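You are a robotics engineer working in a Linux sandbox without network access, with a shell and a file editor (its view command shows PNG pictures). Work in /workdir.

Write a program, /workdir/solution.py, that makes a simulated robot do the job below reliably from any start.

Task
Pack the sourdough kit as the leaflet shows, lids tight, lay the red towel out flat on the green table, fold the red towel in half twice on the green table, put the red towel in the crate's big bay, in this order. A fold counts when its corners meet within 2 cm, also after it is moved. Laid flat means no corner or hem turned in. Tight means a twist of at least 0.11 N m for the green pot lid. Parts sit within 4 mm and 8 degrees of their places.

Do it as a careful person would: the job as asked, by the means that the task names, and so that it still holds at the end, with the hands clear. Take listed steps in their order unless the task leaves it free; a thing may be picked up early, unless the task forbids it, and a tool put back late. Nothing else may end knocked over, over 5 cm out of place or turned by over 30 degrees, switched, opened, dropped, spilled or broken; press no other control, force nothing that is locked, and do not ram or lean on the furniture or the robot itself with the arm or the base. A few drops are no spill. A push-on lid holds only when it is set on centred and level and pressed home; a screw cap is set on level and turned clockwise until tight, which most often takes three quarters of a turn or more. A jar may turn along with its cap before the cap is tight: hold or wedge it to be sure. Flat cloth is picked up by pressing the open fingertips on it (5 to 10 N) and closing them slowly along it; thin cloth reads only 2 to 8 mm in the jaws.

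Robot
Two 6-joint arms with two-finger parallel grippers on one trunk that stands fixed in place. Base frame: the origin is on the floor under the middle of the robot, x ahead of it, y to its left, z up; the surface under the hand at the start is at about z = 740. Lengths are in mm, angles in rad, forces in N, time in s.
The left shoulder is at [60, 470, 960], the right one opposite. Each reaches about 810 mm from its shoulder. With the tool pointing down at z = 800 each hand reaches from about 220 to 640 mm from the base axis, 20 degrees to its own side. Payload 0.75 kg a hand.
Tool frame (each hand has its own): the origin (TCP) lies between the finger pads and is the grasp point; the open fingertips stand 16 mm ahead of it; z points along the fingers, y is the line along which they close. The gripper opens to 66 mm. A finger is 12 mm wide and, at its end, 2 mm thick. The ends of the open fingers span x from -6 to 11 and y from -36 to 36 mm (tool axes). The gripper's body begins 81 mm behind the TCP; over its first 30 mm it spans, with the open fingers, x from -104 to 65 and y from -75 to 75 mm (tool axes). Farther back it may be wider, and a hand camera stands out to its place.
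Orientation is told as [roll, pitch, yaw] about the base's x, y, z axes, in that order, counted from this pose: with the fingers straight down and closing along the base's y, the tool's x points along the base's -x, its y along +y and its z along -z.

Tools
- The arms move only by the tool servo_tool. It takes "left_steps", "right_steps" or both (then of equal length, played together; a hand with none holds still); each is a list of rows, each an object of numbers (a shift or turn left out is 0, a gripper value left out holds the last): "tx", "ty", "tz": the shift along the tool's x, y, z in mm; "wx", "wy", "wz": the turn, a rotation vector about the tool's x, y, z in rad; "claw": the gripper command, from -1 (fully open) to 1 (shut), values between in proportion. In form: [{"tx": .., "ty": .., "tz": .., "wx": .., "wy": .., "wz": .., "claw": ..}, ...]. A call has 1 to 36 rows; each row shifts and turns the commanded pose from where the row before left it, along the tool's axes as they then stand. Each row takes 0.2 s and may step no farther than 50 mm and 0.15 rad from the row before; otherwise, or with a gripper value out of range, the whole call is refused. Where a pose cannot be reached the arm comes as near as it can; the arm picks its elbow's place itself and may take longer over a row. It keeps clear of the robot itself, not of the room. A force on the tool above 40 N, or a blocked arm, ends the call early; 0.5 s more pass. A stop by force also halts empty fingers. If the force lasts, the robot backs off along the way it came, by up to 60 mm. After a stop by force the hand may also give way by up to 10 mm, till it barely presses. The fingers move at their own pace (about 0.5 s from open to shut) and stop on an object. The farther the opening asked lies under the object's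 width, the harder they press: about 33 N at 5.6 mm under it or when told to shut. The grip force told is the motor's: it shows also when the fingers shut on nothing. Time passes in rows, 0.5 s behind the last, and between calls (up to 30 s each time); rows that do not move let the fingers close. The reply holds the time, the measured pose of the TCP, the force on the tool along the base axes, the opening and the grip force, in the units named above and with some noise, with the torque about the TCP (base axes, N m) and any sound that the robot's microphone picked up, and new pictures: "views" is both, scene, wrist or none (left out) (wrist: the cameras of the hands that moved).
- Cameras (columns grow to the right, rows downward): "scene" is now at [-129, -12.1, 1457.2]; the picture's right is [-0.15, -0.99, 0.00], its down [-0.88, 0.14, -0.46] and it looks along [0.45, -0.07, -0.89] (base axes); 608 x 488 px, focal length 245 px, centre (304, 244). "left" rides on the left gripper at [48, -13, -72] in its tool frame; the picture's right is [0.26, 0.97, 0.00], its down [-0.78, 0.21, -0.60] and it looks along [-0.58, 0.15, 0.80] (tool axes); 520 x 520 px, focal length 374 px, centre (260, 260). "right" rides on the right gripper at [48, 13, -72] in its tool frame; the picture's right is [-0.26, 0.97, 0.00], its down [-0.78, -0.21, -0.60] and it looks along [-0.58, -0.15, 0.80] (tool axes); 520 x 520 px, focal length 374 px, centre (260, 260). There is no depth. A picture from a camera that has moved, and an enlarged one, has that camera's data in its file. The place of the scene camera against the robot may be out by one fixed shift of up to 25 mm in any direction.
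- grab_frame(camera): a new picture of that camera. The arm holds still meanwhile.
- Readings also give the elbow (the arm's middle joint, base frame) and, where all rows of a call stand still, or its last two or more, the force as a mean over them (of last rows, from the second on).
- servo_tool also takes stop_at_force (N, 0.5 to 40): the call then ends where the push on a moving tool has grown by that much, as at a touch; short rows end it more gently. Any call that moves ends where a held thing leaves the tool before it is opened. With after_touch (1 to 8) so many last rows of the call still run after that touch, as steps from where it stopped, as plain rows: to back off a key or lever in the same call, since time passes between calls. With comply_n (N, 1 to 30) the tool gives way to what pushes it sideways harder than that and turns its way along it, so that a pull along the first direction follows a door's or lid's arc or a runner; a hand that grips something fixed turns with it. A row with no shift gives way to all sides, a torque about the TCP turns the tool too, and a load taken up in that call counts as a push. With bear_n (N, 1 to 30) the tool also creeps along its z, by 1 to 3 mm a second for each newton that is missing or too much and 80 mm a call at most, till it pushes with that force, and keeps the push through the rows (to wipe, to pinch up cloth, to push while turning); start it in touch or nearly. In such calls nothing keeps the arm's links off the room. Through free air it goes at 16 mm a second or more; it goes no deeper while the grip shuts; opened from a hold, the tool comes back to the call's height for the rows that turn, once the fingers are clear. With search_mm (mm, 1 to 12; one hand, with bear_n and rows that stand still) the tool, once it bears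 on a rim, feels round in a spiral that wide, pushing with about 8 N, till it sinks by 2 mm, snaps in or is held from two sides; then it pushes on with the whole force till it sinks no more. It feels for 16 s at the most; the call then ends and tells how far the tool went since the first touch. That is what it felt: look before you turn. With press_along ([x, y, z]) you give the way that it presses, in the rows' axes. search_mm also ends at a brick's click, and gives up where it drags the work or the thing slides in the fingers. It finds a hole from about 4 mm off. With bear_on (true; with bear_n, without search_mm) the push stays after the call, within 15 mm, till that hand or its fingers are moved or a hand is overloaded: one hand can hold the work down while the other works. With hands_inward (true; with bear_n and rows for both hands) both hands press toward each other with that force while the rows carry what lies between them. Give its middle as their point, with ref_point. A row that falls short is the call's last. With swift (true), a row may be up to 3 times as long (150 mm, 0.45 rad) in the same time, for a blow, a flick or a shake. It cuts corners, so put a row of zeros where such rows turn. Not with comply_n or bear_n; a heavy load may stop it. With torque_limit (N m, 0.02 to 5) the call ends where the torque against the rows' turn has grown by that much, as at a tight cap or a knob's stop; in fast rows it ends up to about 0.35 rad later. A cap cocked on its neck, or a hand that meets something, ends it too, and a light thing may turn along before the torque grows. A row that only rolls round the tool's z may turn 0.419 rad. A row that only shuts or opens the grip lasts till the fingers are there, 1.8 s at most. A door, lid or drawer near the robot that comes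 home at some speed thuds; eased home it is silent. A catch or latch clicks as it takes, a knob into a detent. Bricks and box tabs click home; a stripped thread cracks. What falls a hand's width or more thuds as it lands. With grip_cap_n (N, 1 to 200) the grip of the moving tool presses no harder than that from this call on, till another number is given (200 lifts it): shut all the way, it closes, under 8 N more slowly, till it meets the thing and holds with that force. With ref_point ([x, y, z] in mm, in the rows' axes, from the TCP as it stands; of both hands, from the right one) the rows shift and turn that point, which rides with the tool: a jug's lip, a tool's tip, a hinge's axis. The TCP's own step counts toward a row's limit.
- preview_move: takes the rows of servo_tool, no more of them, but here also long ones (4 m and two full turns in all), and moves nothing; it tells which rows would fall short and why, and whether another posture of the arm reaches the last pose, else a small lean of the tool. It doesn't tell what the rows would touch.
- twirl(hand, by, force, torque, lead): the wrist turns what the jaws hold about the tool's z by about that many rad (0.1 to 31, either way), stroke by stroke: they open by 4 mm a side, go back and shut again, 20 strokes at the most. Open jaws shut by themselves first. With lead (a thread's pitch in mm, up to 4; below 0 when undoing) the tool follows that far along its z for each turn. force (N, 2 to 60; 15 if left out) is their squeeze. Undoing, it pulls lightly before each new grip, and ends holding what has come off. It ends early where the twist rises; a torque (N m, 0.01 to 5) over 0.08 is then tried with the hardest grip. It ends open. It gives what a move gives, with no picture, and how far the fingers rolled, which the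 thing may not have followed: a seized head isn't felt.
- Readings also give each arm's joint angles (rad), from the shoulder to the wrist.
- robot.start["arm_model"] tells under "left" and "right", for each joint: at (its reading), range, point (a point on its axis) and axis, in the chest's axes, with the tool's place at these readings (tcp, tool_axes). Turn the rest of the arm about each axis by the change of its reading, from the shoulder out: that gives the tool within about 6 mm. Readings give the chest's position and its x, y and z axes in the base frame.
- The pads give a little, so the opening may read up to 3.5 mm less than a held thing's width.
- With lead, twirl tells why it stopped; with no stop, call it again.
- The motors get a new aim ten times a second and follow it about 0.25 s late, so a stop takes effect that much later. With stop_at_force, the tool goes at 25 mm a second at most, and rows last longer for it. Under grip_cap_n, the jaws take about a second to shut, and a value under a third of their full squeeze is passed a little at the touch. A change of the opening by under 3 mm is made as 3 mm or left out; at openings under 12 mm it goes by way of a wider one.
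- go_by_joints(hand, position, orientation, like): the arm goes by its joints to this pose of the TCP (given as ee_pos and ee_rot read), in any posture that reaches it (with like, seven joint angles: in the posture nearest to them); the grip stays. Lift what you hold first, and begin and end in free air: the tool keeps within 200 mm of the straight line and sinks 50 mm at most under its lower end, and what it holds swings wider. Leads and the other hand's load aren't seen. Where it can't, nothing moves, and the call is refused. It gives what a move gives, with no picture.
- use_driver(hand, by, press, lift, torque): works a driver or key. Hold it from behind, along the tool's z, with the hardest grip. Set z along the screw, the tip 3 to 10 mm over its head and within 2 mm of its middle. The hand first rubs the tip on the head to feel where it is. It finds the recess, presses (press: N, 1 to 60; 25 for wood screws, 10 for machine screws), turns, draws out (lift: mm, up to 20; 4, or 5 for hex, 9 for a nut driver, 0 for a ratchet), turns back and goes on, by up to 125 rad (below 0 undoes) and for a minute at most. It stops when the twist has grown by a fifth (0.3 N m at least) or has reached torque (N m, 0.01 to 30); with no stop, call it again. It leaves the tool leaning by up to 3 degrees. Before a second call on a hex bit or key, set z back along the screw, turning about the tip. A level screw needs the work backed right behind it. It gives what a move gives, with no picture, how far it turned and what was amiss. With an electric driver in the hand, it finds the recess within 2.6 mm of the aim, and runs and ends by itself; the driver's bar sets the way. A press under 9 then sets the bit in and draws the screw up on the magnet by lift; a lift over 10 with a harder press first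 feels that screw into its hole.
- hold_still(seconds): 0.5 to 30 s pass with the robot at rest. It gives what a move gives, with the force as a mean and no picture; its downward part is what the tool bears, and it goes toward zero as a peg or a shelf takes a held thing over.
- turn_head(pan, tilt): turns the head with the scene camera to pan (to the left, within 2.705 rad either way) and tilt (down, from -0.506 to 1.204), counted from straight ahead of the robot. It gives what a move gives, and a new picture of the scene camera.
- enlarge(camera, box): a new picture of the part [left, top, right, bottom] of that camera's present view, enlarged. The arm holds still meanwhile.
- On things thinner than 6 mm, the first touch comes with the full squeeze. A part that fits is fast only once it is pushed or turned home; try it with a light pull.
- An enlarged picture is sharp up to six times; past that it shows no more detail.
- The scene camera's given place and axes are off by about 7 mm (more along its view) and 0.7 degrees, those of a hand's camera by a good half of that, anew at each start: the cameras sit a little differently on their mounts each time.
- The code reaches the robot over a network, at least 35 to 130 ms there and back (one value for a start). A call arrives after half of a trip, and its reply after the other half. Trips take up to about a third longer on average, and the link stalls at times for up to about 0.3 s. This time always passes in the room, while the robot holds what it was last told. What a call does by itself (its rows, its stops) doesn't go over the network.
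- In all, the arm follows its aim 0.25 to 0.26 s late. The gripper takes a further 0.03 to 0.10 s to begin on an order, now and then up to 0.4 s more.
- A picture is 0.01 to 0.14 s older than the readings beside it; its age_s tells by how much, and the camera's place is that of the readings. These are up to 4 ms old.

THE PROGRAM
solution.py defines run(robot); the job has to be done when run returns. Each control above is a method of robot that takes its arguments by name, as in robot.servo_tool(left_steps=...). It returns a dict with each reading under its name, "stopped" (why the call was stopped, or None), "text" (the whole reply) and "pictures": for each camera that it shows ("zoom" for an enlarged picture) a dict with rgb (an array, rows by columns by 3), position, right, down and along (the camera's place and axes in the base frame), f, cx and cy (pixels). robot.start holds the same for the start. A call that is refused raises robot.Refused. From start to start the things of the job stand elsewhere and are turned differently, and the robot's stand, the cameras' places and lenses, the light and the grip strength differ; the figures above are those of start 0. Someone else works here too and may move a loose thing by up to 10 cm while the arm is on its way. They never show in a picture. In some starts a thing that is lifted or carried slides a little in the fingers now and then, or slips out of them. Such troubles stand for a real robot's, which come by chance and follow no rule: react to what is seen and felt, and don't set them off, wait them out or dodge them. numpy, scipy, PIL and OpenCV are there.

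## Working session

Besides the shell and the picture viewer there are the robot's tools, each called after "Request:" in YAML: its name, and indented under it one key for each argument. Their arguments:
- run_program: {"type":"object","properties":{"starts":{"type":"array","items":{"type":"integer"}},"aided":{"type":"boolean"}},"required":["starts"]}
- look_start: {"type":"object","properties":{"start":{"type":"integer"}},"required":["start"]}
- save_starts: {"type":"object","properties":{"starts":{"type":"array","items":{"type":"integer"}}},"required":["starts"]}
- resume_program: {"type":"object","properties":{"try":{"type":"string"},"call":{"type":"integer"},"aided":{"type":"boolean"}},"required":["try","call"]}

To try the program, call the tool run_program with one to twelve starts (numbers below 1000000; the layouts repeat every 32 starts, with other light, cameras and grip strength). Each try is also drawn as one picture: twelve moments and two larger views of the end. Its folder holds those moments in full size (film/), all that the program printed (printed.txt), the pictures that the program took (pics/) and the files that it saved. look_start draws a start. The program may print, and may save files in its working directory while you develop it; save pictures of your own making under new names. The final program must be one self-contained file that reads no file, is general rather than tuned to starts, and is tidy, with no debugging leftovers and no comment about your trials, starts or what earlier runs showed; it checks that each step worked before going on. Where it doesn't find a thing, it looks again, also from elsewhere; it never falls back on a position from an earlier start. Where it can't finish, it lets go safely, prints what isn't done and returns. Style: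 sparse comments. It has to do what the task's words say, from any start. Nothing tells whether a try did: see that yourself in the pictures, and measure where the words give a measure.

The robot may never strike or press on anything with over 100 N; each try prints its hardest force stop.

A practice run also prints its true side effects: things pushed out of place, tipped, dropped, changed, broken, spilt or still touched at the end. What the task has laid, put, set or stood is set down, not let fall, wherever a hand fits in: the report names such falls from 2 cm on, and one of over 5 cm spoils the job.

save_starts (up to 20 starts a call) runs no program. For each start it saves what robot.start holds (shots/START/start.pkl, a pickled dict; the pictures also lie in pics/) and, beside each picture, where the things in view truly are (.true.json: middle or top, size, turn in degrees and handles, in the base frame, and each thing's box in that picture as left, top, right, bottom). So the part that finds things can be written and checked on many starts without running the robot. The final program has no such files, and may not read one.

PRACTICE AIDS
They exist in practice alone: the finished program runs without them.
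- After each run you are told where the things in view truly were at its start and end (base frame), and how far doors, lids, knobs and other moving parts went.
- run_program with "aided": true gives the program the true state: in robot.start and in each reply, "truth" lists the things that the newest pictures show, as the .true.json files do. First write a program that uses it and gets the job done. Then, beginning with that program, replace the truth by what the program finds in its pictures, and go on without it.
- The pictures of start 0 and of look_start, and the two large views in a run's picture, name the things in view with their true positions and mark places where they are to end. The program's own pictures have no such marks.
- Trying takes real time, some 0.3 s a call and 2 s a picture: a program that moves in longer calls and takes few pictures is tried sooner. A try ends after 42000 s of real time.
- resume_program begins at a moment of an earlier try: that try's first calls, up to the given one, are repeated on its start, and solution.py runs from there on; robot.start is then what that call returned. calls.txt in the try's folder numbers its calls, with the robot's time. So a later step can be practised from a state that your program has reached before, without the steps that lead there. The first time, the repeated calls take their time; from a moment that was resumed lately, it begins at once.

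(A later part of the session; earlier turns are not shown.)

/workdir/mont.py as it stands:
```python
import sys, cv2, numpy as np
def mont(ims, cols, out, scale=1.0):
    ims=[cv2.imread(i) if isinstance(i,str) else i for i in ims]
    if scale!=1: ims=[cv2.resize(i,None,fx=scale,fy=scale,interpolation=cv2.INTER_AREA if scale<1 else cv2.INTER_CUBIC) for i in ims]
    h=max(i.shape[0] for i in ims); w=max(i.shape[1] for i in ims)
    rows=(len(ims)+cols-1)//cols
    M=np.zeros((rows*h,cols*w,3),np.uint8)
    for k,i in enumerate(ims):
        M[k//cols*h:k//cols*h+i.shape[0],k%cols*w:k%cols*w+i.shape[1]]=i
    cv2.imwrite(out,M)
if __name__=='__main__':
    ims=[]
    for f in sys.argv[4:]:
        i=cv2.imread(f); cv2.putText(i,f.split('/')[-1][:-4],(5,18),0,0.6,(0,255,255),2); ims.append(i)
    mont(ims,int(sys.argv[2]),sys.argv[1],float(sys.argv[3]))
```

View /workdir/v/all0.png

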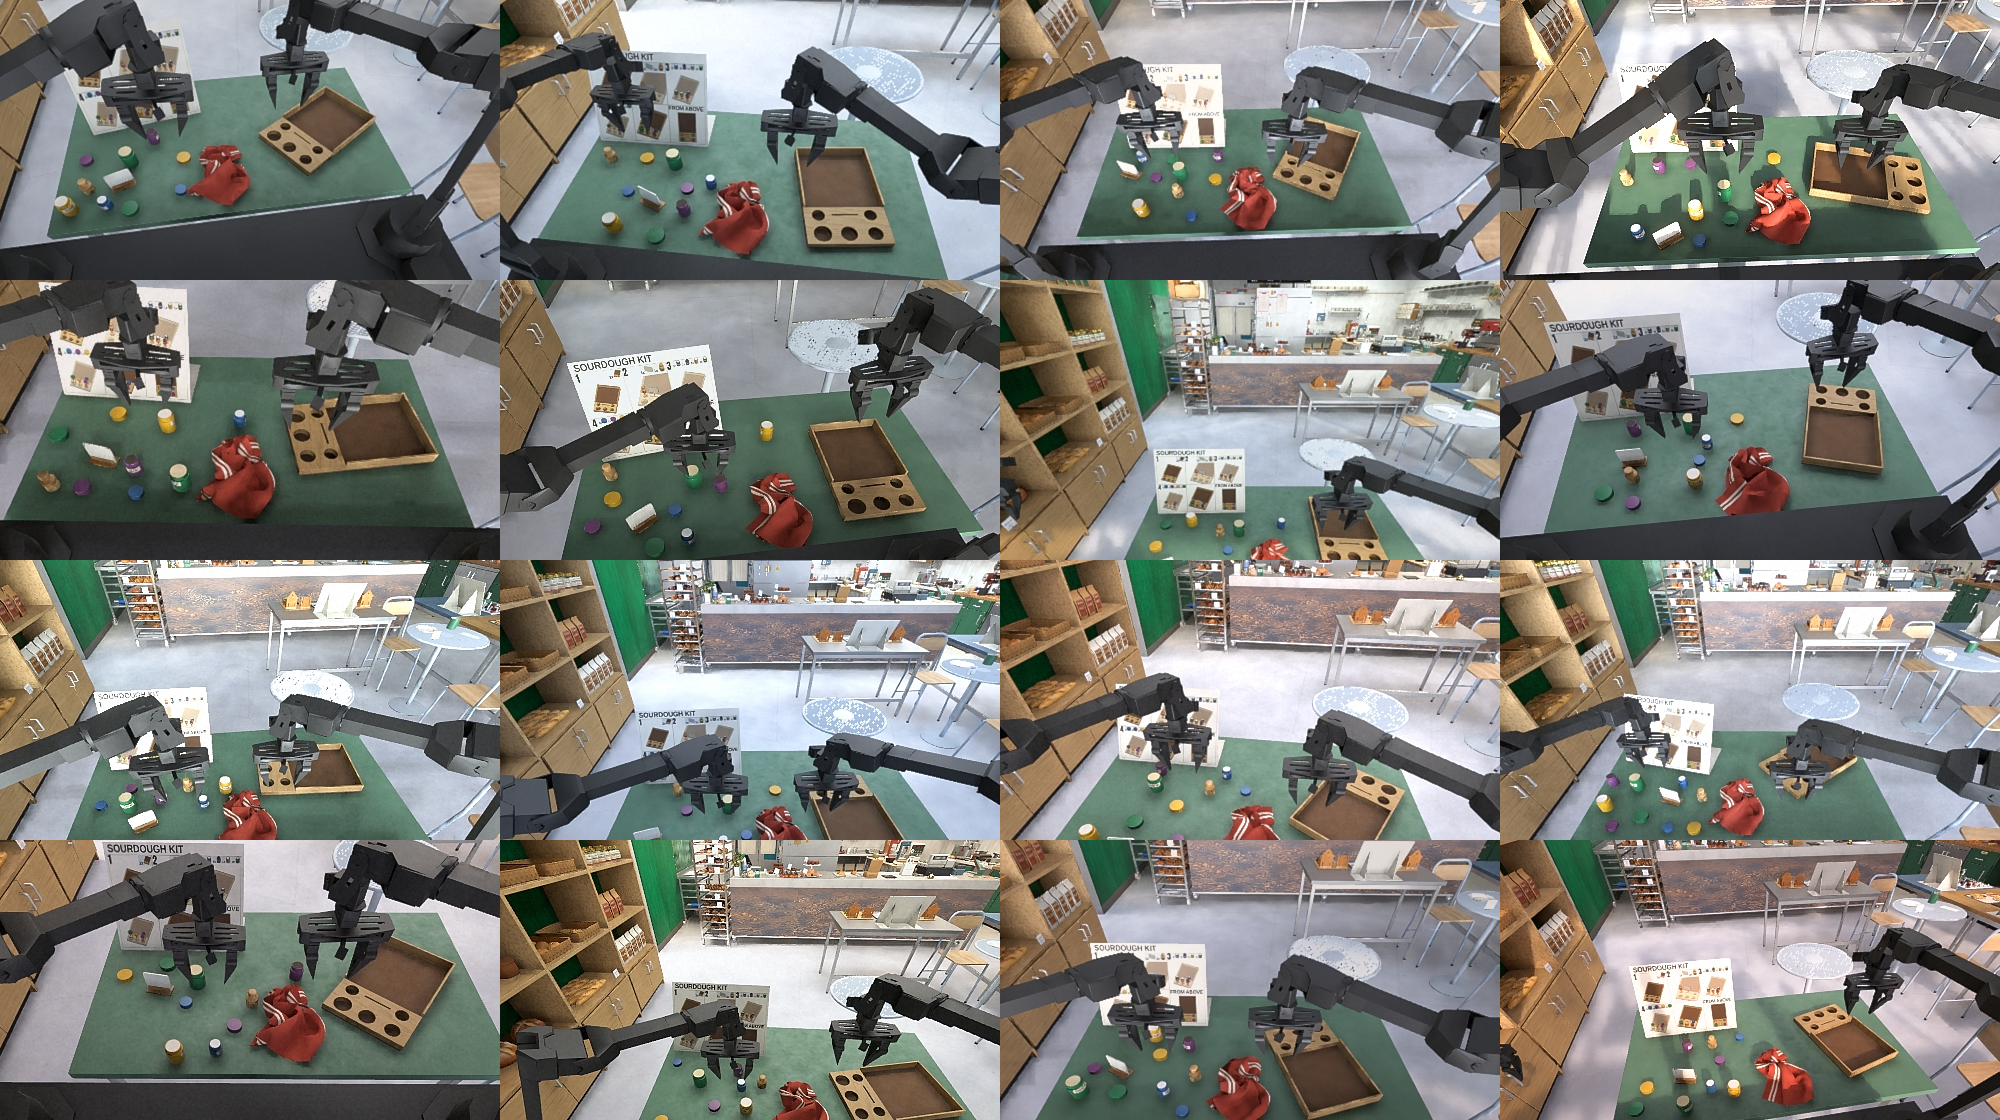

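```bash
cd /workdir; cat > lay.py <<'E'
import json,numpy as np,pickle
def truth(i):
    T={}
    for c in ('scene','left','right'):
        for t in json.load(open(f'shots/{i}/pics/000_{c}.true.json'))['things']: T.setdefault(t['name'],t)
    return T
if __name__=='__main__':
  for i in range(32):
    T=truth(i)
    c=T['sourdough kit crate']; w=T['red towel']; l=T.get('sourdough kit leaflet',{})
    a=np.radians(c['yaw']); ey=np.array([-np.sin(a),np.cos(a)])
    hole=np.array(c['centre'][:2])-140*ey
    print(i,'crate',c['centre'],c['yaw'],'holes',hole.round(),'dL',np.linalg.norm(hole-[60,470]).round(),'dR',np.linalg.norm(hole-[60,-470]).round(),'towel',w['centre'],w['top_z'],w['lies_open'],(np.array(w['own_corners'])-w['centre'])[:,:2].tolist(),'leaf',l.get('centre'),l.get('yaw'))
  for i in range(32):
    T=truth(i)
    print(i,[(n.split()[0][:4]+n.split()[-1][:1],*map(int,t['centre'][:2])) for n,t in T.items() if 'pot' in n or 'brush' in n or 'bowl' in n], T['small bowl scraper']['yaw'])
  print(set(n for i in range(32) for n in truth(i)))
E
python3 lay.py
```

```text
0 crate [567.0, -420.0, 758.0] -146.0 holes [ 489. -304.] dL 885.0 dR 460.0 towel [414.0, -28.0, 757.0] 801.0 0.26 [[57.0, 36.0], [117.0, -68.0], [-61.0, 7.0], [-66.0, 123.0]] leaf None None
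1 crate [490.0, -236.0, 758.0] -83.0 holes [ 351. -253.] dL 779.0 dR 363.0 towel [380.0, 82.0, 759.0] 798.0 0.27 [[51.0, 49.0], [120.0, -48.0], [-79.0, -9.0], [-95.0, 113.0]] leaf [765.0, 449.0, 873.0] -89.0
2 crate [601.0, -340.0, 758.0] -119.0 holes [ 479. -272.] dL 852.0 dR 463.0 towel [410.0, -37.0, 758.0] 801.0 0.29 [[60.0, 59.0], [130.0, -46.0], [-60.0, -21.0], [-59.0, 114.0]] leaf None None
3 crate [553.0, -454.0, 758.0] -15.0 holes [ 517. -589.] dL 1154.0 dR 472.0 towel [430.0, -118.0, 759.0] 798.0 0.27 [[51.0, 49.0], [120.0, -48.0], [-79.0, -9.0], [-95.0, 113.0]] leaf None None
4 crate [527.0, -310.0, 758.0] -172.0 holes [ 508. -171.] dL 782.0 dR 538.0 towel [380.0, 32.0, 759.0] 798.0 0.27 [[51.0, 49.0], [120.0, -48.0], [-79.0, -9.0], [-95.0, 113.0]] leaf None None
5 crate [478.0, -492.0, 758.0] -89.0 holes [ 338. -494.] dL 1004.0 dR 279.0 towel [356.0, -183.0, 758.0] 799.0 0.25 [[53.0, 41.0], [116.0, -60.0], [-80.0, -6.0], [-59.0, 103.0]] leaf [736.0, 170.0, 873.0] -82.0
6 crate [605.0, -438.0, 758.0] -94.0 holes [ 465. -428.] dL 985.0 dR 407.0 towel [413.0, -109.0, 756.0] 795.0 0.28 [[42.0, 40.0], [131.0, -34.0], [-63.0, -12.0], [-94.0, 103.0]] leaf None None
7 crate [543.0, -442.0, 758.0] 74.0 holes [ 678. -481.] dL 1134.0 dR 618.0 towel [341.0, -98.0, 757.0] 799.0 0.3 [[56.0, 38.0], [123.0, -53.0], [-71.0, -12.0], [-61.0, 126.0]] leaf None None
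8 crate [599.0, -342.0, 758.0] 177.0 holes [ 606. -202.] dL 866.0 dR 608.0 towel [380.0, -68.0, 759.0] 798.0 0.27 [[51.0, 49.0], [120.0, -48.0], [-79.0, -9.0], [-95.0, 113.0]] leaf None None
9 crate [528.0, -401.0, 758.0] 94.0 holes [ 668. -391.] dL 1054.0 dR 613.0 towel [430.0, -118.0, 759.0] 798.0 0.27 [[51.0, 49.0], [120.0, -48.0], [-79.0, -9.0], [-95.0, 113.0]] leaf None None
10 crate [568.0, -272.0, 758.0] 57.0 holes [ 685. -348.] dL 1030.0 dR 637.0 towel [406.0, 58.0, 758.0] 811.0 0.29 [[55.0, 17.0], [118.0, -58.0], [-64.0, -19.0], [-84.0, 131.0]] leaf None None
11 crate [723.0, -288.0, 758.0] -143.0 holes [ 639. -176.] dL 867.0 dR 649.0 towel [480.0, 32.0, 759.0] 798.0 0.27 [[51.0, 49.0], [120.0, -48.0], [-79.0, -9.0], [-95.0, 113.0]] leaf [789.0, 355.0, 873.0] -103.0
12 crate [555.0, -440.0, 758.0] -128.0 holes [ 445. -354.] dL 909.0 dR 402.0 towel [430.0, -118.0, 759.0] 798.0 0.27 [[51.0, 49.0], [120.0, -48.0], [-79.0, -9.0], [-95.0, 113.0]] leaf None None
13 crate [489.0, -499.0, 758.0] -168.0 holes [ 460. -362.] dL 923.0 dR 414.0 towel [403.0, -146.0, 758.0] 815.0 0.26 [[53.0, 54.0], [106.0, -52.0], [-80.0, -4.0], [-65.0, 110.0]] leaf None None
14 crate [533.0, -249.0, 758.0] 106.0 holes [ 668. -210.] dL 912.0 dR 661.0 towel [431.0, 15.0, 759.0] 801.0 0.26 [[65.0, 30.0], [111.0, -63.0], [-63.0, -4.0], [-53.0, 111.0]] leaf None None
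15 crate [576.0, -568.0, 758.0] 106.0 holes [ 711. -529.] dL 1193.0 dR 653.0 towel [420.0, -238.0, 757.0] 805.0 0.28 [[47.0, 29.0], [127.0, -18.0], [-76.0, -32.0], [-99.0, 94.0]] leaf None None
16 crate [492.0, -316.0, 758.0] 167.0 holes [ 523. -180.] dL 798.0 dR 547.0 towel [480.0, 32.0, 759.0] 798.0 0.27 [[51.0, 49.0], [120.0, -48.0], [-79.0, -9.0], [-95.0, 113.0]] leaf None None
17 crate [538.0, -290.0, 758.0] -88.0 holes [ 398. -295.] dL 836.0 dR 381.0 towel [430.0, -18.0, 759.0] 798.0 0.27 [[51.0, 49.0], [120.0, -48.0], [-79.0, -9.0], [-95.0, 113.0]] leaf None None
18 crate [505.0, -374.0, 758.0] 69.0 holes [ 636. -424.] dL 1063.0 dR 578.0 towel [430.0, -18.0, 759.0] 798.0 0.27 [[51.0, 49.0], [120.0, -48.0], [-79.0, -9.0], [-95.0, 113.0]] leaf None None
19 crate [523.0, -243.0, 758.0] -8.0 holes [ 504. -382.] dL 960.0 dR 452.0 towel [401.0, 97.0, 755.0] 798.0 0.31 [[64.0, 13.0], [116.0, -76.0], [-54.0, -16.0], [-67.0, 124.0]] leaf None None
20 crate [578.0, -406.0, 758.0] 146.0 holes [ 656. -290.] dL 966.0 dR 623.0 towel [430.0, -68.0, 759.0] 798.0 0.27 [[51.0, 49.0], [120.0, -48.0], [-79.0, -9.0], [-95.0, 113.0]] leaf None None
21 crate [516.0, -483.0, 758.0] 97.0 holes [ 655. -466.] dL 1109.0 dR 595.0 towel [430.0, -118.0, 759.0] 798.0 0.27 [[51.0, 49.0], [120.0, -48.0], [-79.0, -9.0], [-95.0, 113.0]] leaf None None
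22 crate [525.0, -515.0, 758.0] 180.0 holes [ 525. -375.] dL 964.0 dR 475.0 towel [388.0, -181.0, 757.0] 799.0 0.28 [[60.0, 70.0], [129.0, -32.0], [-44.0, -9.0], [-77.0, 102.0]] leaf None None
23 crate [525.0, -359.0, 758.0] -53.0 holes [ 413. -443.] dL 979.0 dR 354.0 towel [473.0, 12.0, 759.0] 799.0 0.27 [[54.0, 54.0], [122.0, -42.0], [-71.0, -13.0], [-84.0, 115.0]] leaf None None
24 crate [583.0, -329.0, 758.0] -77.0 holes [ 447. -360.] dL 916.0 dR 402.0 towel [457.0, 50.0, 759.0] 824.0 0.26 [[46.0, 44.0], [123.0, -44.0], [-69.0, -21.0], [-71.0, 103.0]] leaf None None
25 crate [510.0, -326.0, 758.0] 10.0 holes [ 534. -464.] dL 1047.0 dR 474.0 towel [422.0, 44.0, 758.0] 799.0 0.26 [[48.0, 40.0], [118.0, -50.0], [-82.0, -16.0], [-57.0, 120.0]] leaf None None
26 crate [566.0, -245.0, 758.0] -86.0 holes [ 426. -255.] dL 812.0 dR 425.0 towel [380.0, 32.0, 759.0] 798.0 0.27 [[51.0, 49.0], [120.0, -48.0], [-79.0, -9.0], [-95.0, 113.0]] leaf [786.0, 374.0, 873.0] -91.0
27 crate [485.0, -457.0, 758.0] 26.0 holes [ 546. -583.] dL 1160.0 dR 499.0 towel [413.0, -84.0, 761.0] 804.0 0.25 [[45.0, 36.0], [125.0, -47.0], [-70.0, 8.0], [-14.0, 113.0]] leaf None None
28 crate [545.0, -294.0, 758.0] -95.0 holes [ 406. -282.] dL 827.0 dR 393.0 towel [430.0, -18.0, 759.0] 798.0 0.27 [[51.0, 49.0], [120.0, -48.0], [-79.0, -9.0], [-95.0, 113.0]] leaf None None
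29 crate [492.0, -303.0, 758.0] -151.0 holes [ 424. -181.] dL 746.0 dR 465.0 towel [395.0, 41.0, 758.0] 812.0 0.24 [[41.0, 49.0], [109.0, -52.0], [-92.0, -18.0], [-79.0, 97.0]] leaf None None
30 crate [599.0, -340.0, 758.0] -115.0 holes [ 472. -281.] dL 856.0 dR 453.0 towel [430.0, -18.0, 759.0] 798.0 0.27 [[51.0, 49.0], [120.0, -48.0], [-79.0, -9.0], [-95.0, 113.0]] leaf None None
31 crate [455.0, -521.0, 758.0] 167.0 holes [ 486. -385.] dL 955.0 dR 435.0 towel [370.0, -145.0, 758.0] 806.0 0.27 [[45.0, 43.0], [116.0, -41.0], [-92.0, -18.0], [-72.0, 120.0]] leaf None None
0 [('starp', 504, 285), ('floup', 333, 466), ('seedp', 601, 205), ('saltp', 330, 351), ('rounb', 403, 417), ('smals', 411, 307), ('greel', 308, 278), ('yelll', 496, 99), ('purpl', 533, 443), ('bluel', 357, 114)] -72.0
1 [('starp', 565, 334), ('floup', 285, 454), ('seedp', 365, 254), ('saltp', 483, 188), ('rounb', 568, 572), ('smals', 391, 368), ('greel', 267, 318), ('yelll', 583, 444), ('purpl', 459, 266), ('bluel', 424, 461)] -114.0
2 [('starp', 514, 232), ('floup', 348, 358), ('seedp', 606, 85), ('saltp', 610, 405), ('rounb', 424, 236), ('smals', 533, 440), ('greel', 604, 278), ('yelll', 488, 95), ('purpl', 507, 334), ('bluel', 320, 178)] -112.0
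3 [('starp', 492, 58), ('floup', 417, 151), ('seedp', 634, 300), ('saltp', 343, 327), ('rounb', 576, 410), ('smals', 324, 230), ('greel', 390, 41), ('yelll', 670, -132), ('purpl', 652, 188), ('bluel', 312, 136)] -57.0
4 [('starp', 341, 184), ('floup', 550, 250), ('seedp', 384, 318), ('saltp', 568, 33), ('rounb', 329, 533), ('smals', 417, 414), ('greel', 506, 571), ('yelll', 597, 413), ('purpl', 323, 449), ('bluel', 309, 301)] -104.0
5 [('starp', 485, 62), ('floup', 667, -205), ('seedp', 453, -22), ('saltp', 280, 84), ('rounb', 544, 327), ('smals', 353, 211), ('greel', 266, 176), ('yelll', 447, 311), ('purpl', 353, 354), ('bluel', 382, 122)] -56.0
6 [('starp', 589, 24), ('floup', 647, 241), ('seedp', 354, 149), ('saltp', 629, -165), ('rounb', 582, 107), ('smals', 394, 300), ('greel', 635, 358), ('yelll', 507, 366), ('purpl', 353, 400), ('bluel', 487, 67)] -69.0
7 [('starp', 582, 95), ('floup', 350, 84), ('seedp', 590, 296), ('saltp', 501, 41), ('rounb', 386, 282), ('smals', 456, 287), ('greel', 338, 368), ('yelll', 611, -72), ('purpl', 294, 275), ('bluel', 436, 71)] -89.0
8 [('starp', 485, 340), ('floup', 532, -10), ('seedp', 508, 231), ('saltp', 465, 74), ('rounb', 553, 134), ('smals', 402, 276), ('greel', 271, 423), ('yelll', 298, 165), ('purpl', 571, 352), ('bluel', 501, 445)] -67.0
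9 [('starp', 554, 55), ('floup', 326, 391), ('seedp', 339, 188), ('saltp', 389, 66), ('rounb', 642, 268), ('smals', 410, 321), ('greel', 281, 308), ('yelll', 651, -135), ('purpl', 544, 215), ('bluel', 427, -11)] -72.0
10 [('starp', 577, 436), ('floup', 328, 559), ('seedp', 663, 446), ('saltp', 674, 184), ('rounb', 582, 232), ('smals', 305, 435), ('greel', 409, 451), ('yelll', 494, 332), ('purpl', 353, 287), ('bluel', 599, 100)] -86.0
11 [('starp', 570, 463), ('floup', 460, 553), ('seedp', 589, 577), ('saltp', 582, 272), ('rounb', 508, 181), ('smals', 498, 305), ('greel', 412, 402), ('yelll', 363, 191), ('purpl', 370, 497), ('bluel', 367, 288)] -110.0
12 [('starp', 574, 159), ('floup', 304, 194), ('seedp', 608, -154), ('saltp', 319, 86), ('rounb', 492, -13), ('smals', 551, 275), ('greel', 657, 264), ('yelll', 604, 394), ('purpl', 405, 38), ('bluel', 492, 187)] -101.0
13 [('starp', 497, 241), ('floup', 378, 50), ('seedp', 558, 93), ('saltp', 481, 74), ('rounb', 502, -6), ('smals', 282, 192), ('greel', 277, 40), ('yelll', 308, 343), ('purpl', 388, 168), ('bluel', 601, 365)] -91.0
14 [('starp', 410, 528), ('floup', 666, 341), ('seedp', 610, 205), ('saltp', 410, 261), ('rounb', 473, 168), ('smals', 498, 427), ('greel', 407, 407), ('yelll', 573, 306), ('purpl', 506, 518), ('bluel', 336, 192)] -117.0
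15 [('starp', 321, 129), ('floup', 365, -48), ('seedp', 621, 119), ('saltp', 392, 35), ('rounb', 624, 12), ('smals', 455, 130), ('greel', 349, 302), ('yelll', 436, 274), ('purpl', 527, -11), ('bluel', 649, -114)] -101.0
16 [('starp', 674, 67), ('floup', 460, 335), ('seedp', 535, 458), ('saltp', 411, 197), ('rounb', 636, 571), ('smals', 368, 425), ('greel', 584, 378), ('yelll', 517, 250), ('purpl', 450, 548), ('bluel', 350, 284)] -100.0
17 [('starp', 318, 254), ('floup', 637, 368), ('seedp', 595, 39), ('saltp', 571, 286), ('rounb', 351, 125), ('smals', 474, 306), ('greel', 402, 438), ('yelll', 607, 142), ('purpl', 499, 463), ('bluel', 499, 392)] -65.0
18 [('starp', 562, 239), ('floup', 671, 363), ('seedp', 418, 473), ('saltp', 450, 190), ('rounb', 615, 434), ('smals', 485, 344), ('greel', 320, 168), ('yelll', 650, 258), ('purpl', 326, 504), ('bluel', 404, 301)] -111.0
19 [('starp', 507, 463), ('floup', 617, 337), ('seedp', 313, 436), ('saltp', 504, 292), ('rounb', 321, 536), ('smals', 409, 494), ('greel', 493, 608), ('yelll', 386, 390), ('purpl', 316, 273), ('bluel', 479, 227)] -111.0
20 [('starp', 315, 317), ('floup', 517, 103), ('seedp', 413, 65), ('saltp', 497, 358), ('rounb', 470, 446), ('smals', 429, 330), ('greel', 646, 212), ('yelll', 606, -120), ('purpl', 546, 268), ('bluel', 411, 138)] -83.0
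21 [('starp', 500, 146), ('floup', 686, 279), ('seedp', 395, 169), ('saltp', 635, 366), ('rounb', 429, 368), ('smals', 315, 175), ('greel', 349, 300), ('yelll', 546, 14), ('purpl', 559, 408), ('bluel', 421, 104)] -107.0
22 [('starp', 608, 69), ('floup', 675, -157), ('seedp', 490, 357), ('saltp', 613, 162), ('rounb', 378, 231), ('smals', 353, 123), ('greel', 390, 303), ('yelll', 524, -105), ('purpl', 556, 274), ('bluel', 258, 308)] -84.0
23 [('starp', 595, 266), ('floup', 504, 412), ('seedp', 534, 490), ('saltp', 538, 162), ('rounb', 616, 120), ('smals', 478, 302), ('greel', 344, 444), ('yelll', 396, 114), ('purpl', 433, 449), ('bluel', 324, 135)] -93.0
24 [('starp', 635, 429), ('floup', 442, 267), ('seedp', 557, 608), ('saltp', 660, 233), ('rounb', 335, 227), ('smals', 409, 360), ('greel', 370, 484), ('yelll', 547, 422), ('purpl', 665, 522), ('bluel', 513, 318)] -108.0
25 [('starp', 543, 408), ('floup', 418, 555), ('seedp', 624, -38), ('saltp', 527, 245), ('rounb', 556, 111), ('smals', 444, 366), ('greel', 362, 474), ('yelll', 515, 491), ('purpl', 382, 247), ('bluel', 270, 189)] -104.0
26 [('starp', 607, 327), ('floup', 366, 523), ('seedp', 584, 413), ('saltp', 597, 526), ('rounb', 503, 427), ('smals', 405, 389), ('greel', 282, 252), ('yelll', 307, 389), ('purpl', 287, 573), ('bluel', 477, 281)] -120.0
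27 [('starp', 628, 137), ('floup', 374, 135), ('seedp', 577, 1), ('saltp', 574, -116), ('rounb', 679, 219), ('smals', 453, 281), ('greel', 320, 244), ('yelll', 500, 136), ('purpl', 358, 328), ('bluel', 567, 375)] -114.0
28 [('starp', 670, 81), ('floup', 566, 340), ('seedp', 526, 220), ('saltp', 636, 183), ('rounb', 340, 262), ('smals', 411, 329), ('greel', 435, 503), ('yelll', 376, 181), ('purpl', 556, 453), ('bluel', 311, 349)] -84.0
29 [('starp', 447, 445), ('floup', 605, 98), ('seedp', 615, 204), ('saltp', 507, 214), ('rounb', 540, 381), ('smals', 349, 444), ('greel', 382, 249), ('yelll', 575, 290), ('purpl', 560, 512), ('bluel', 253, 206)] -103.0
30 [('starp', 606, 418), ('floup', 599, 312), ('seedp', 510, 122), ('saltp', 651, 130), ('rounb', 427, 462), ('smals', 368, 295), ('greel', 664, 522), ('yelll', 297, 221), ('purpl', 434, 338), ('bluel', 306, 413)] -87.0
31 [('starp', 596, 135), ('floup', 390, 344), ('seedp', 441, -3), ('saltp', 618, -75), ('rounb', 525, 41), ('smals', 365, 225), ('greel', 491, 236), ('yelll', 515, 374), ('purpl', 264, 153), ('bluel', 259, 38)] -53.0
{'round flour brush', 'yellow pot lid', 'salt pot', 'small bowl scraper', 'purple pot lid', 'scraper rest', 'sourdough kit crate', 'flour pot', 'starter pot', 'blue pot lid', 'seed pot', 'red towel', 'sourdough kit leaflet', 'green table', "crate's big bay", 'green pot lid'}
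```

View /workdir/v/all1.png

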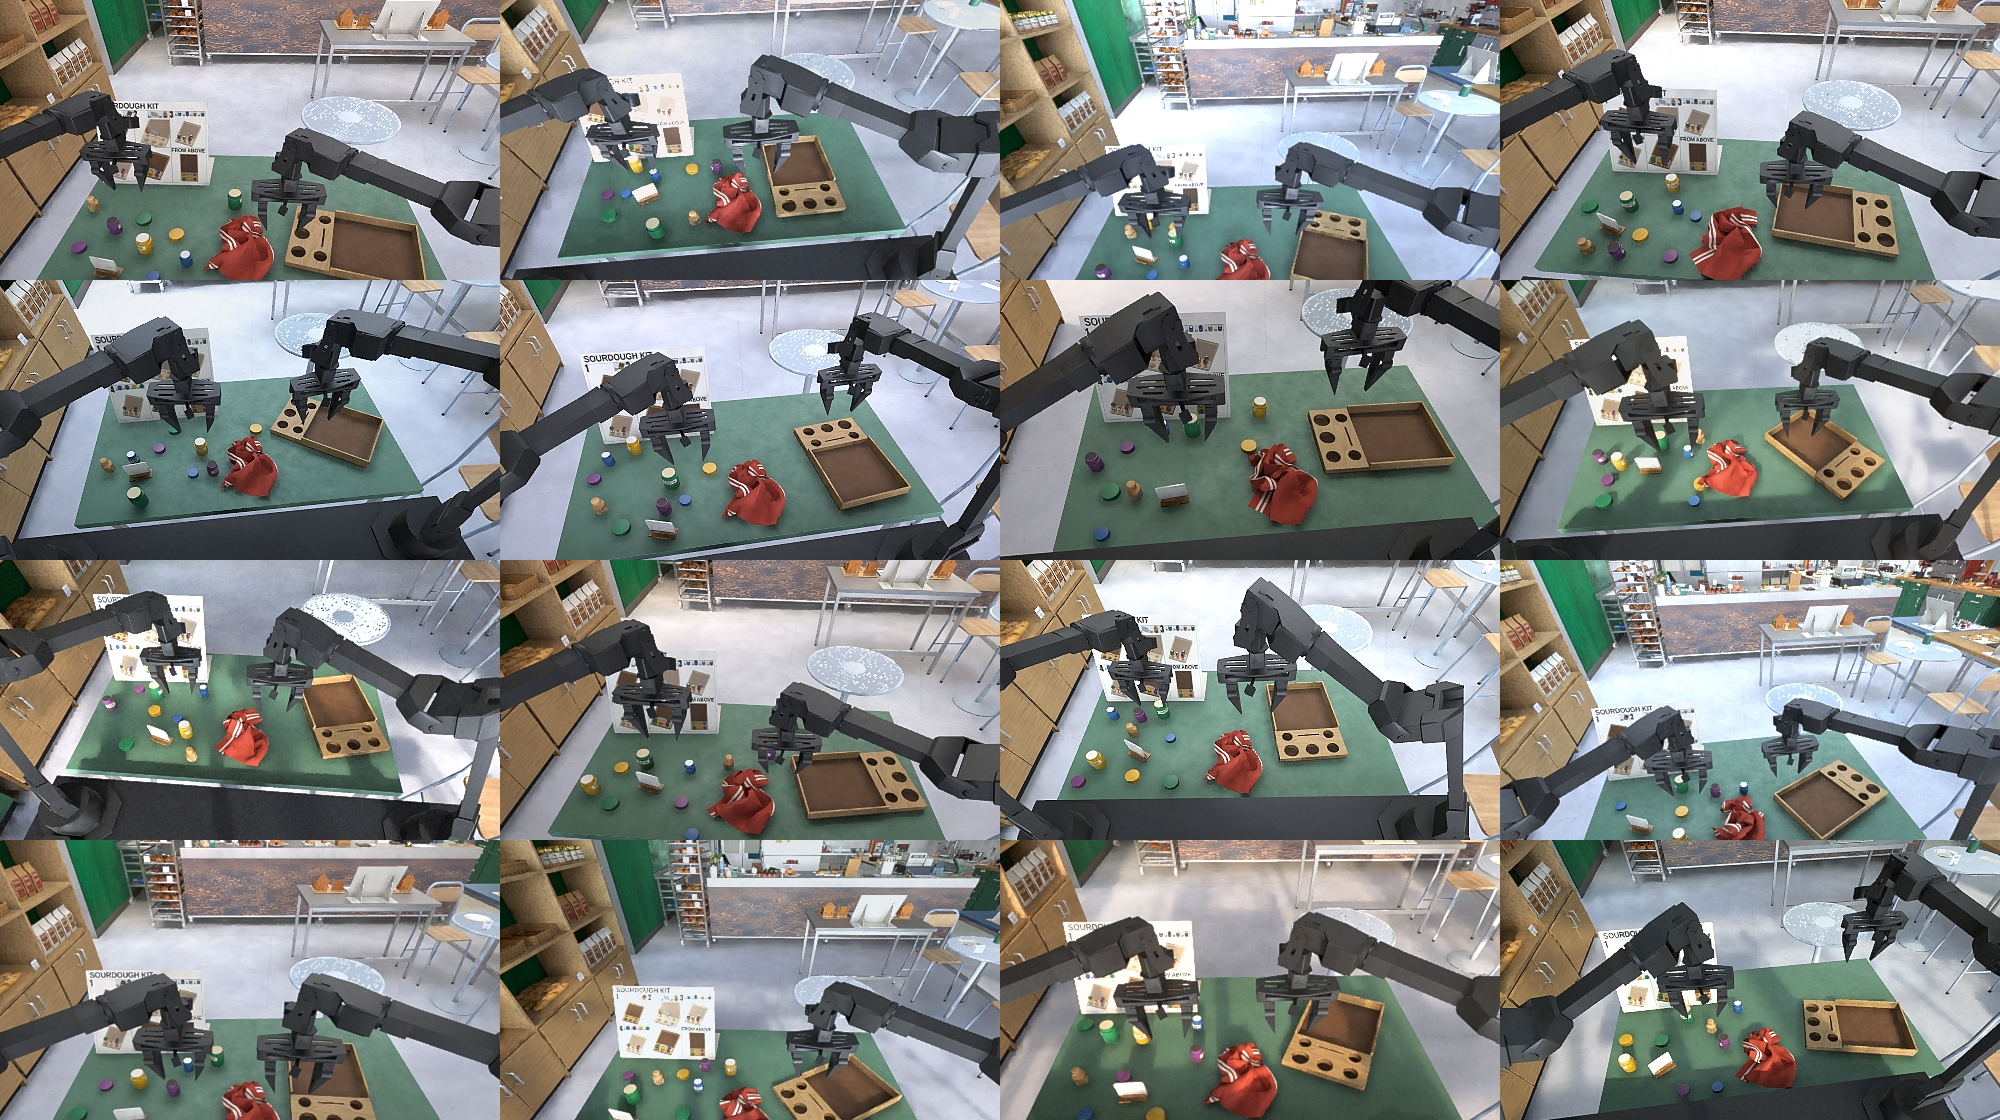

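```bash
cd /workdir; cat > solution.py <<'E'
import numpy as np
def run(robot):
    r=robot.turn_head(pan=0.2,tilt=0.6)
    print(r['text'])
    p=r['pictures']['scene']
    def px(P):
        d=np.array(P)-p['position']; z=d@p['along']
        return p['cx']+p['f']*(d@p['right'])/z, p['cy']+p['f']*(d@p['down'])/z
    for t in r['truth']: print(t)
    L=[t for t in r['truth'] if 'leaflet' in t['name']]
    u,v=px(L[0]['centre'] if L else [790,130,873])
    u=int(u);v=int(v)
    r=robot.enlarge(camera='scene',box=[u-70,v-56,u+70,v+56])
    print(r['text']); print({k:(v if k!='rgb' else v.shape) for k,v in r['pictures']['zoom'].items()})
    for du in (-35,0,35):
        for dv in (-15,20):
            r=robot.enlarge(camera='scene',box=[u+du-25,v+dv-25,u+du+25,v+dv+25])
            print({k:(v if k!='rgb' else v.shape) for k,v in r['pictures']['zoom'].items()})
E
```

```text
(no output)
```

Request:
run_program:
  starts: [15]
  aided: true

```text
start 15: the program ran to its end; ended at 2 s after 8 calls; force stops 0; side effects: none; picture: runs/003_start15/film.png
truly, at the start (base frame, mm): sourdough kit crate middle [576.0, -568.0, 758.0], turned 106.0 degrees; starter pot middle [321.0, 129.0, 771.0], turned -33.0 degrees; flour pot middle [365.0, -48.0, 768.0], turned 156.0 degrees; seed pot middle [621.0, 119.0, 765.0], turned -23.0 degrees; salt pot middle [392.0, 35.0, 762.0], turned 79.0 degrees; round flour brush middle [624.0, 12.0, 768.0], turned -46.0 degrees; small bowl scraper middle [455.0, 130.0, 776.0], turned -101.0 degrees; green pot lid middle [349.0, 302.0, 747.0], turned 32.0 degrees; yellow pot lid middle [436.0, 274.0, 747.0], turned 78.0 degrees; purple pot lid middle [527.0, -11.0, 747.0], turned 130.0 degrees; blue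 pot lid middle [649.0, -114.0, 747.0], turned 165.0 degrees; red towel middle [420.0, -238.0, 757.0], its own corners [[467.0, -209.0, 741.0], [547.0, -256.0, 746.0], [344.0, -270.0, 741.0], [321.0, -144.0, 741.0]], 28% lying open; green table top [600.0, -220.0, 740.0], turned -90.0 degrees; crate's big bay top [516.0, -585.0, 745.0], turned 106.0 degrees
truly, at the end (base frame, mm): sourdough kit crate middle [576.0, -568.0, 758.0], turned 106.0 degrees; starter pot middle [321.0, 129.0, 771.0], turned -33.0 degrees; flour pot middle [365.0, -48.0, 768.0], turned 156.0 degrees; seed pot middle [621.0, 119.0, 765.0], turned -23.0 degrees; salt pot middle [392.0, 35.0, 762.0], turned 79.0 degrees; round flour brush middle [624.0, 12.0, 768.0], turned -46.0 degrees; small bowl scraper middle [455.0, 130.0, 776.0], turned -101.0 degrees; green pot lid middle [349.0, 302.0, 747.0], turned 32.0 degrees; yellow pot lid middle [436.0, 274.0, 747.0], turned 78.0 degrees; purple pot lid middle [527.0, -11.0, 747.0], turned 130.0 degrees; blue pot lid middle [649.0, -114.0, 747.0], turned 165.0 degrees; red towel middle [420.0, -238.0, 757.0], its own corners [[467.0, -209.0, 741.0], [547.0, -256.0, 746.0], [344.0, -270.0, 741.0], [321.0, -144.0, 741.0]], 28% lying open; green table top [600.0, -220.0, 740.0], turned -90.0 degrees; crate's big bay top [516.0, -585.0, 745.0], turned 106.0 degrees
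0, 755.0]}
{'name': 'blue pot lid', 'centre': [649.0, -114.0, 747.0], 'size': [39.0, 39.0, 15.0], 'yaw': 165.0, 'tilt': 0, 'foot_top_z': [740.0, 755.0]}
{'name': 'red towel', 'centre': [420.0, -238.0, 757.0], 'corners': [[538.0, -267.0, 745.0], [520.0, -190.0, 755.0], [321.0, -144.0, 741.0], [286.0, -332.0, 751.0]], 'top_z': 805.0, 'own_corners': [[467.0, -209.0, 741.0], [547.0, -256.0, 746.0], [344.0, -270.0, 741.0], [321.0, -144.0, 741.0]], 'lies_open': 0.28}
{'name': 'green table', 'top': [600.0, -220.0, 740.0], 'size': [1180.0, 680.0], 'yaw': -90.0}
{'name': "crate's big bay", 'top': [516.0, -585.0, 745.0], 'size': [236.0, 250.0], 'yaw': 106.0}
4.34 times; it has an f, cx and cy of its own
{'position': array([ -93.7,   22.9, 1505.7]), 'right': array([ 0.1981, -0.9802,  0.    ]), 'down': array([-0.5559, -0.1123, -0.8236]), 'along': array([ 0.8073,  0.1631, -0.5671]), 'f': 991.8, 'cx': 243.2, 'cy': 231.0, 'age_s': 0.036, 'rgb': (488, 608, 3)}
{'position': array([ -93.7,   22.9, 1505.7]), 'right': array([ 0.1981, -0.9802,  0.    ]), 'down': array([-0.5559, -0.1123, -0.8236]), 'along': array([ 0.8073,  0.1632, -0.5671]), 'f': 2229.0, 'cx': 509.0, 'cy': 361.1, 'age_s': 0.023, 'rgb': (488, 608, 3)}
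{'position': array([ -93.7,   22.9, 1505.7]), 'right': array([ 0.1981, -0.9802,  0.    ]), 'down': array([-0.5559, -0.1123, -0.8236]), 'along': array([ 0.8073,  0.1632, -0.5671]), 'f': 2229.0, 'cx': 509.0, 'cy': 19.5, 'age_s': 0.034, 'rgb': (488, 608, 3)}
{'position': array([ -93.7,   22.9, 1505.7]), 'right': array([ 0.1981, -0.9802,  0.    ]), 'down': array([-0.5559, -0.1124, -0.8236]), 'along': array([ 0.8073,  0.1632, -0.5671]), 'f': 2229.0, 'cx': 167.4, 'cy': 361.1, 'age_s': 0.044, 'rgb': (488, 608, 3)}
{'position': array([ -93.7,   22.9, 1505.7]), 'right': array([ 0.1981, -0.9802,  0.    ]), 'down': array([-0.5559, -0.1124, -0.8236]), 'along': array([ 0.8073,  0.1632, -0.5671]), 'f': 2229.0, 'cx': 167.4, 'cy': 19.5, 'age_s': 0.045, 'rgb': (488, 608, 3)}
{'position': array([ -93.7,   22.9, 1505.7]), 'right': array([ 0.1981, -0.9802,  0.    ]), 'down': array([-0.5559, -0.1124, -0.8236]), 'along': array([ 0.8073,  0.1632, -0.5671]), 'f': 2229.0, 'cx': -174.2, 'cy': 361.1, 'age_s': 0.032, 'rgb': (488, 608, 3)}
{'position': array([ -93.7,   22.9, 1505.7]), 'right': array([ 0.1981, -0.9802,  0.    ]), 'down': array([-0.5559, -0.1124, -0.8236]), 'along': array([ 0.8073,  0.1632, -0.5671]), 'f': 2229.0, 'cx': -174.2, 'cy': 19.5, 'age_s': 0.029, 'rgb': (488, 608, 3)}
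```

```bash
cd /workdir; ls -R runs/003_start15; cat runs/003_start15/calls.txt; head -40 runs/003_start15/printed.txt; python3 mont.py v/a.png 3 1 $(ls runs/003_start15/pics/*zoom*.png | tail -6 | awk '{a[NR]=$0} END{print a[1],a[3],a[5],a[2],a[4],a[6]}')
```

```text
runs/003_start15:
calls.txt
film
film.png
pics
printed.txt
solution.py

runs/003_start15/film:
00_0s.png
01_0s.png
02_0s.png
03_1s.png
04_1s.png
05_1s.png
06_1s.png
07_1s.png
08_1s.png
09_2s.png
10_2s.png
11_2s.png

runs/003_start15/pics:
000_left.json
000_left.png
000_right.json
000_right.png
000_scene.json
000_scene.png
001_scene.json
001_scene.png
002_zoom.json
002_zoom.png
003_zoom.json
003_zoom.png
004_zoom.json
004_zoom.png
005_zoom.json
005_zoom.png
006_zoom.json
006_zoom.png
007_zoom.json
007_zoom.png
008_zoom.json
008_zoom.png
1 1.3 s turn_head
2 1.5 s enlarge
3 1.6 s enlarge
4 1.7 s enlarge
5 1.8 s enlarge
6 1.9 s enlarge
7 2.0 s enlarge
8 2.1 s enlarge
time_s: 1.3
left_ee_pos: [394.9, 604.6, 938.7]
left_ee_rot: [-0.009, 0.026, 0.002]
left_ft_force: [-0.3, 0.1, 1.0]
left_ft_torque: [0.01, 0.05, 0.0]
left_grip_width: 66.0
left_grip_force: 0.0
left_joint angles: [-0.38, 0.099, 0.0, 1.862, -0.002, 1.208, -0.379]
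left_elbow: [143.1, 503.0, 1253.1]
right_ee_pos: [393.4, -444.1, 1049.2]
right_ee_rot: [0.0, 0.019, 0.002]
right_ft_force: [0.5, 0.2, 0.5]
right_ft_torque: [-0.05, 0.0, -0.02]
right_grip_width: 66.0
right_grip_force: 0.0
right_joint angles: [0.077, -0.068, 0.0, 1.688, 0.002, 1.543, 0.075]
right_elbow: [98.9, -467.1, 1263.1]
chest position: [0.0, -0.0, 960.2]
chest axes: [[1.0, 0.0, 0.0], [0.0, 1.0, 0.0], [0.0, 0.0, 1.0]]
head pan, tilt: [0.199, 0.604]
{'name': 'sourdough kit crate', 'centre': [576.0, -568.0, 758.0], 'size': [252.0, 390.0, 36.0], 'yaw': 106.0, 'tilt': 0, 'foot_top_z': [740.0, 776.0]}
{'name': 'starter pot', 'centre': [321.0, 129.0, 771.0], 'size': [52.0, 52.0, 62.0], 'yaw': -33.0, 'tilt': 0, 'foot_top_z': [740.0, 802.0]}
{'name': 'flour pot', 'centre': [365.0, -48.0, 768.0], 'size': [47.0, 47.0, 56.0], 'yaw': 156.0, 'tilt': 0, 'foot_top_z': [740.0, 796.0]}
{'name': 'seed pot', 'centre': [621.0, 119.0, 765.0], 'size': [42.0, 42.0, 50.0], 'yaw': -23.0, 'tilt': 0, 'foot_top_z': [740.0, 790.0]}
{'name': 'salt pot', 'centre': [392.0, 35.0, 762.0], 'size': [37.0, 37.0, 44.0], 'yaw': 79.0, 'tilt': 0, 'foot_top_z': [740.0, 784.0]}
{'name': 'round flour brush', 'centre': [624.0, 12.0, 768.0], 'size': [38.0, 38.0, 56.0], 'yaw': -46.0, 'tilt': 0, 'foot_top_z': [740.0, 796.0]}
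{'name': 'small bowl scraper', 'centre': [455.0, 130.0, 776.0], 'size': [80.0, 4.0, 60.0], 'yaw': -101.0, 'tilt': 0, 'foot_top_z': [746.0, 806.0]}
{'name': 'green pot lid', 'centre': [349.0, 302.0, 747.0], 'size': [54.0, 54.0, 15.0], 'yaw': 32.0, 'tilt': 0, 'foot_top_z': [740.0, 755.0]}
{'name': 'yellow pot lid', 'centre': [436.0, 274.0, 747.0], 'size': [49.0, 49.0, 15.0], 'yaw': 78.0, 'tilt': 0, 'foot_top_z': [740.0, 755.0]}
{'name': 'purple pot lid', 'centre': [527.0, -11.0, 747.0], 'size': [44.0, 44.0, 15.0], 'yaw': 130.0, 'tilt': 0, 'foot_top_z': [740.0, 755.0]}
{'name': 'blue pot lid', 'centre': [649.0, -114.0, 747.0], 'size': [39.0, 39.0, 15.0], 'yaw': 165.0, 'tilt': 0, 'foot_top_z': [740.0, 755.0]}
{'name': 'red towel', 'centre': [420.0, -238.0, 757.0], 'corners': [[538.0, -267.0, 745.0], [520.0, -190.0, 755.0], [321.0, -144.0, 741.0], [286.0, -332.0, 751.0]], 'top_z': 805.0, 'own_corners': [[467.0, -209.0, 741.0], [547.0, -256.0, 746.0], [344.0, -270.0, 741.0], [321.0, -144.0, 741.0]], 'lies_open': 0.28}
{'name': 'green table', 'top': [600.0, -220.0, 740.0], 'size': [1180.0, 680.0], 'yaw': -90.0}
{'name': "crate's big bay", 'top': [516.0, -585.0, 745.0], 'size': [236.0, 250.0], 'yaw': 106.0}
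4.34 times; it has an f, cx and cy of its own
{'position': array([ -93.7,   22.9, 1505.7]), 'right': array([ 0.1981, -0.9802,  0.    ]), 'down': array([-0.5559, -0.1123, -0.8236]), 'along': array([ 0.8073,  0.1631, -0.5671]), 'f': 991.8, 'cx': 243.2, 'cy': 231.0, 'age_s': 0.036, 'rgb': (488, 608, 3)}
{'position': array([ -93.7,   22.9, 1505.7]), 'right': array([ 0.1981, -0.9802,  0.    ]), 'down': array([-0.5559, -0.1123, -0.8236]), 'along': array([ 0.8073,  0.1632, -0.5671]), 'f': 2229.0, 'cx': 509.0, 'cy': 361.1, 'age_s': 0.023, 'rgb': (488, 608, 3)}
{'position': array([ -93.7,   22.9, 1505.7]), 'right': array([ 0.1981, -0.9802,  0.    ]), 'down': array([-0.5559, -0.1123, -0.8236]), 'along': array([ 0.8073,  0.1632, -0.5671]), 'f': 2229.0, 'cx': 509.0, 'cy': 19.5, 'age_s': 0.034, 'rgb': (488, 608, 3)}
{'position': array([ -93.7,   22.9, 1505.7]), 'right': array([ 0.1981, -0.9802,  0.    ]), 'down': array([-0.5559, -0.1124, -0.8236]), 'along': array([ 0.8073,  0.1632, -0.5671]), 'f': 2229.0, 'cx': 167.4, 'cy': 361.1, 'age_s': 0.044, 'rgb': (488, 608, 3)}
{'position': array([ -93.7,   22.9, 1505.7]), 'right': array([ 0.1981, -0.9802,  0.    ]), 'down': array([-0.5559, -0.1124, -0.8236]), 'along': array([ 0.8073,  0.1632, -0.5671]), 'f': 2229.0, 'cx': 167.4, 'cy': 19.5, 'age_s': 0.045, 'rgb': (488, 608, 3)}
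```

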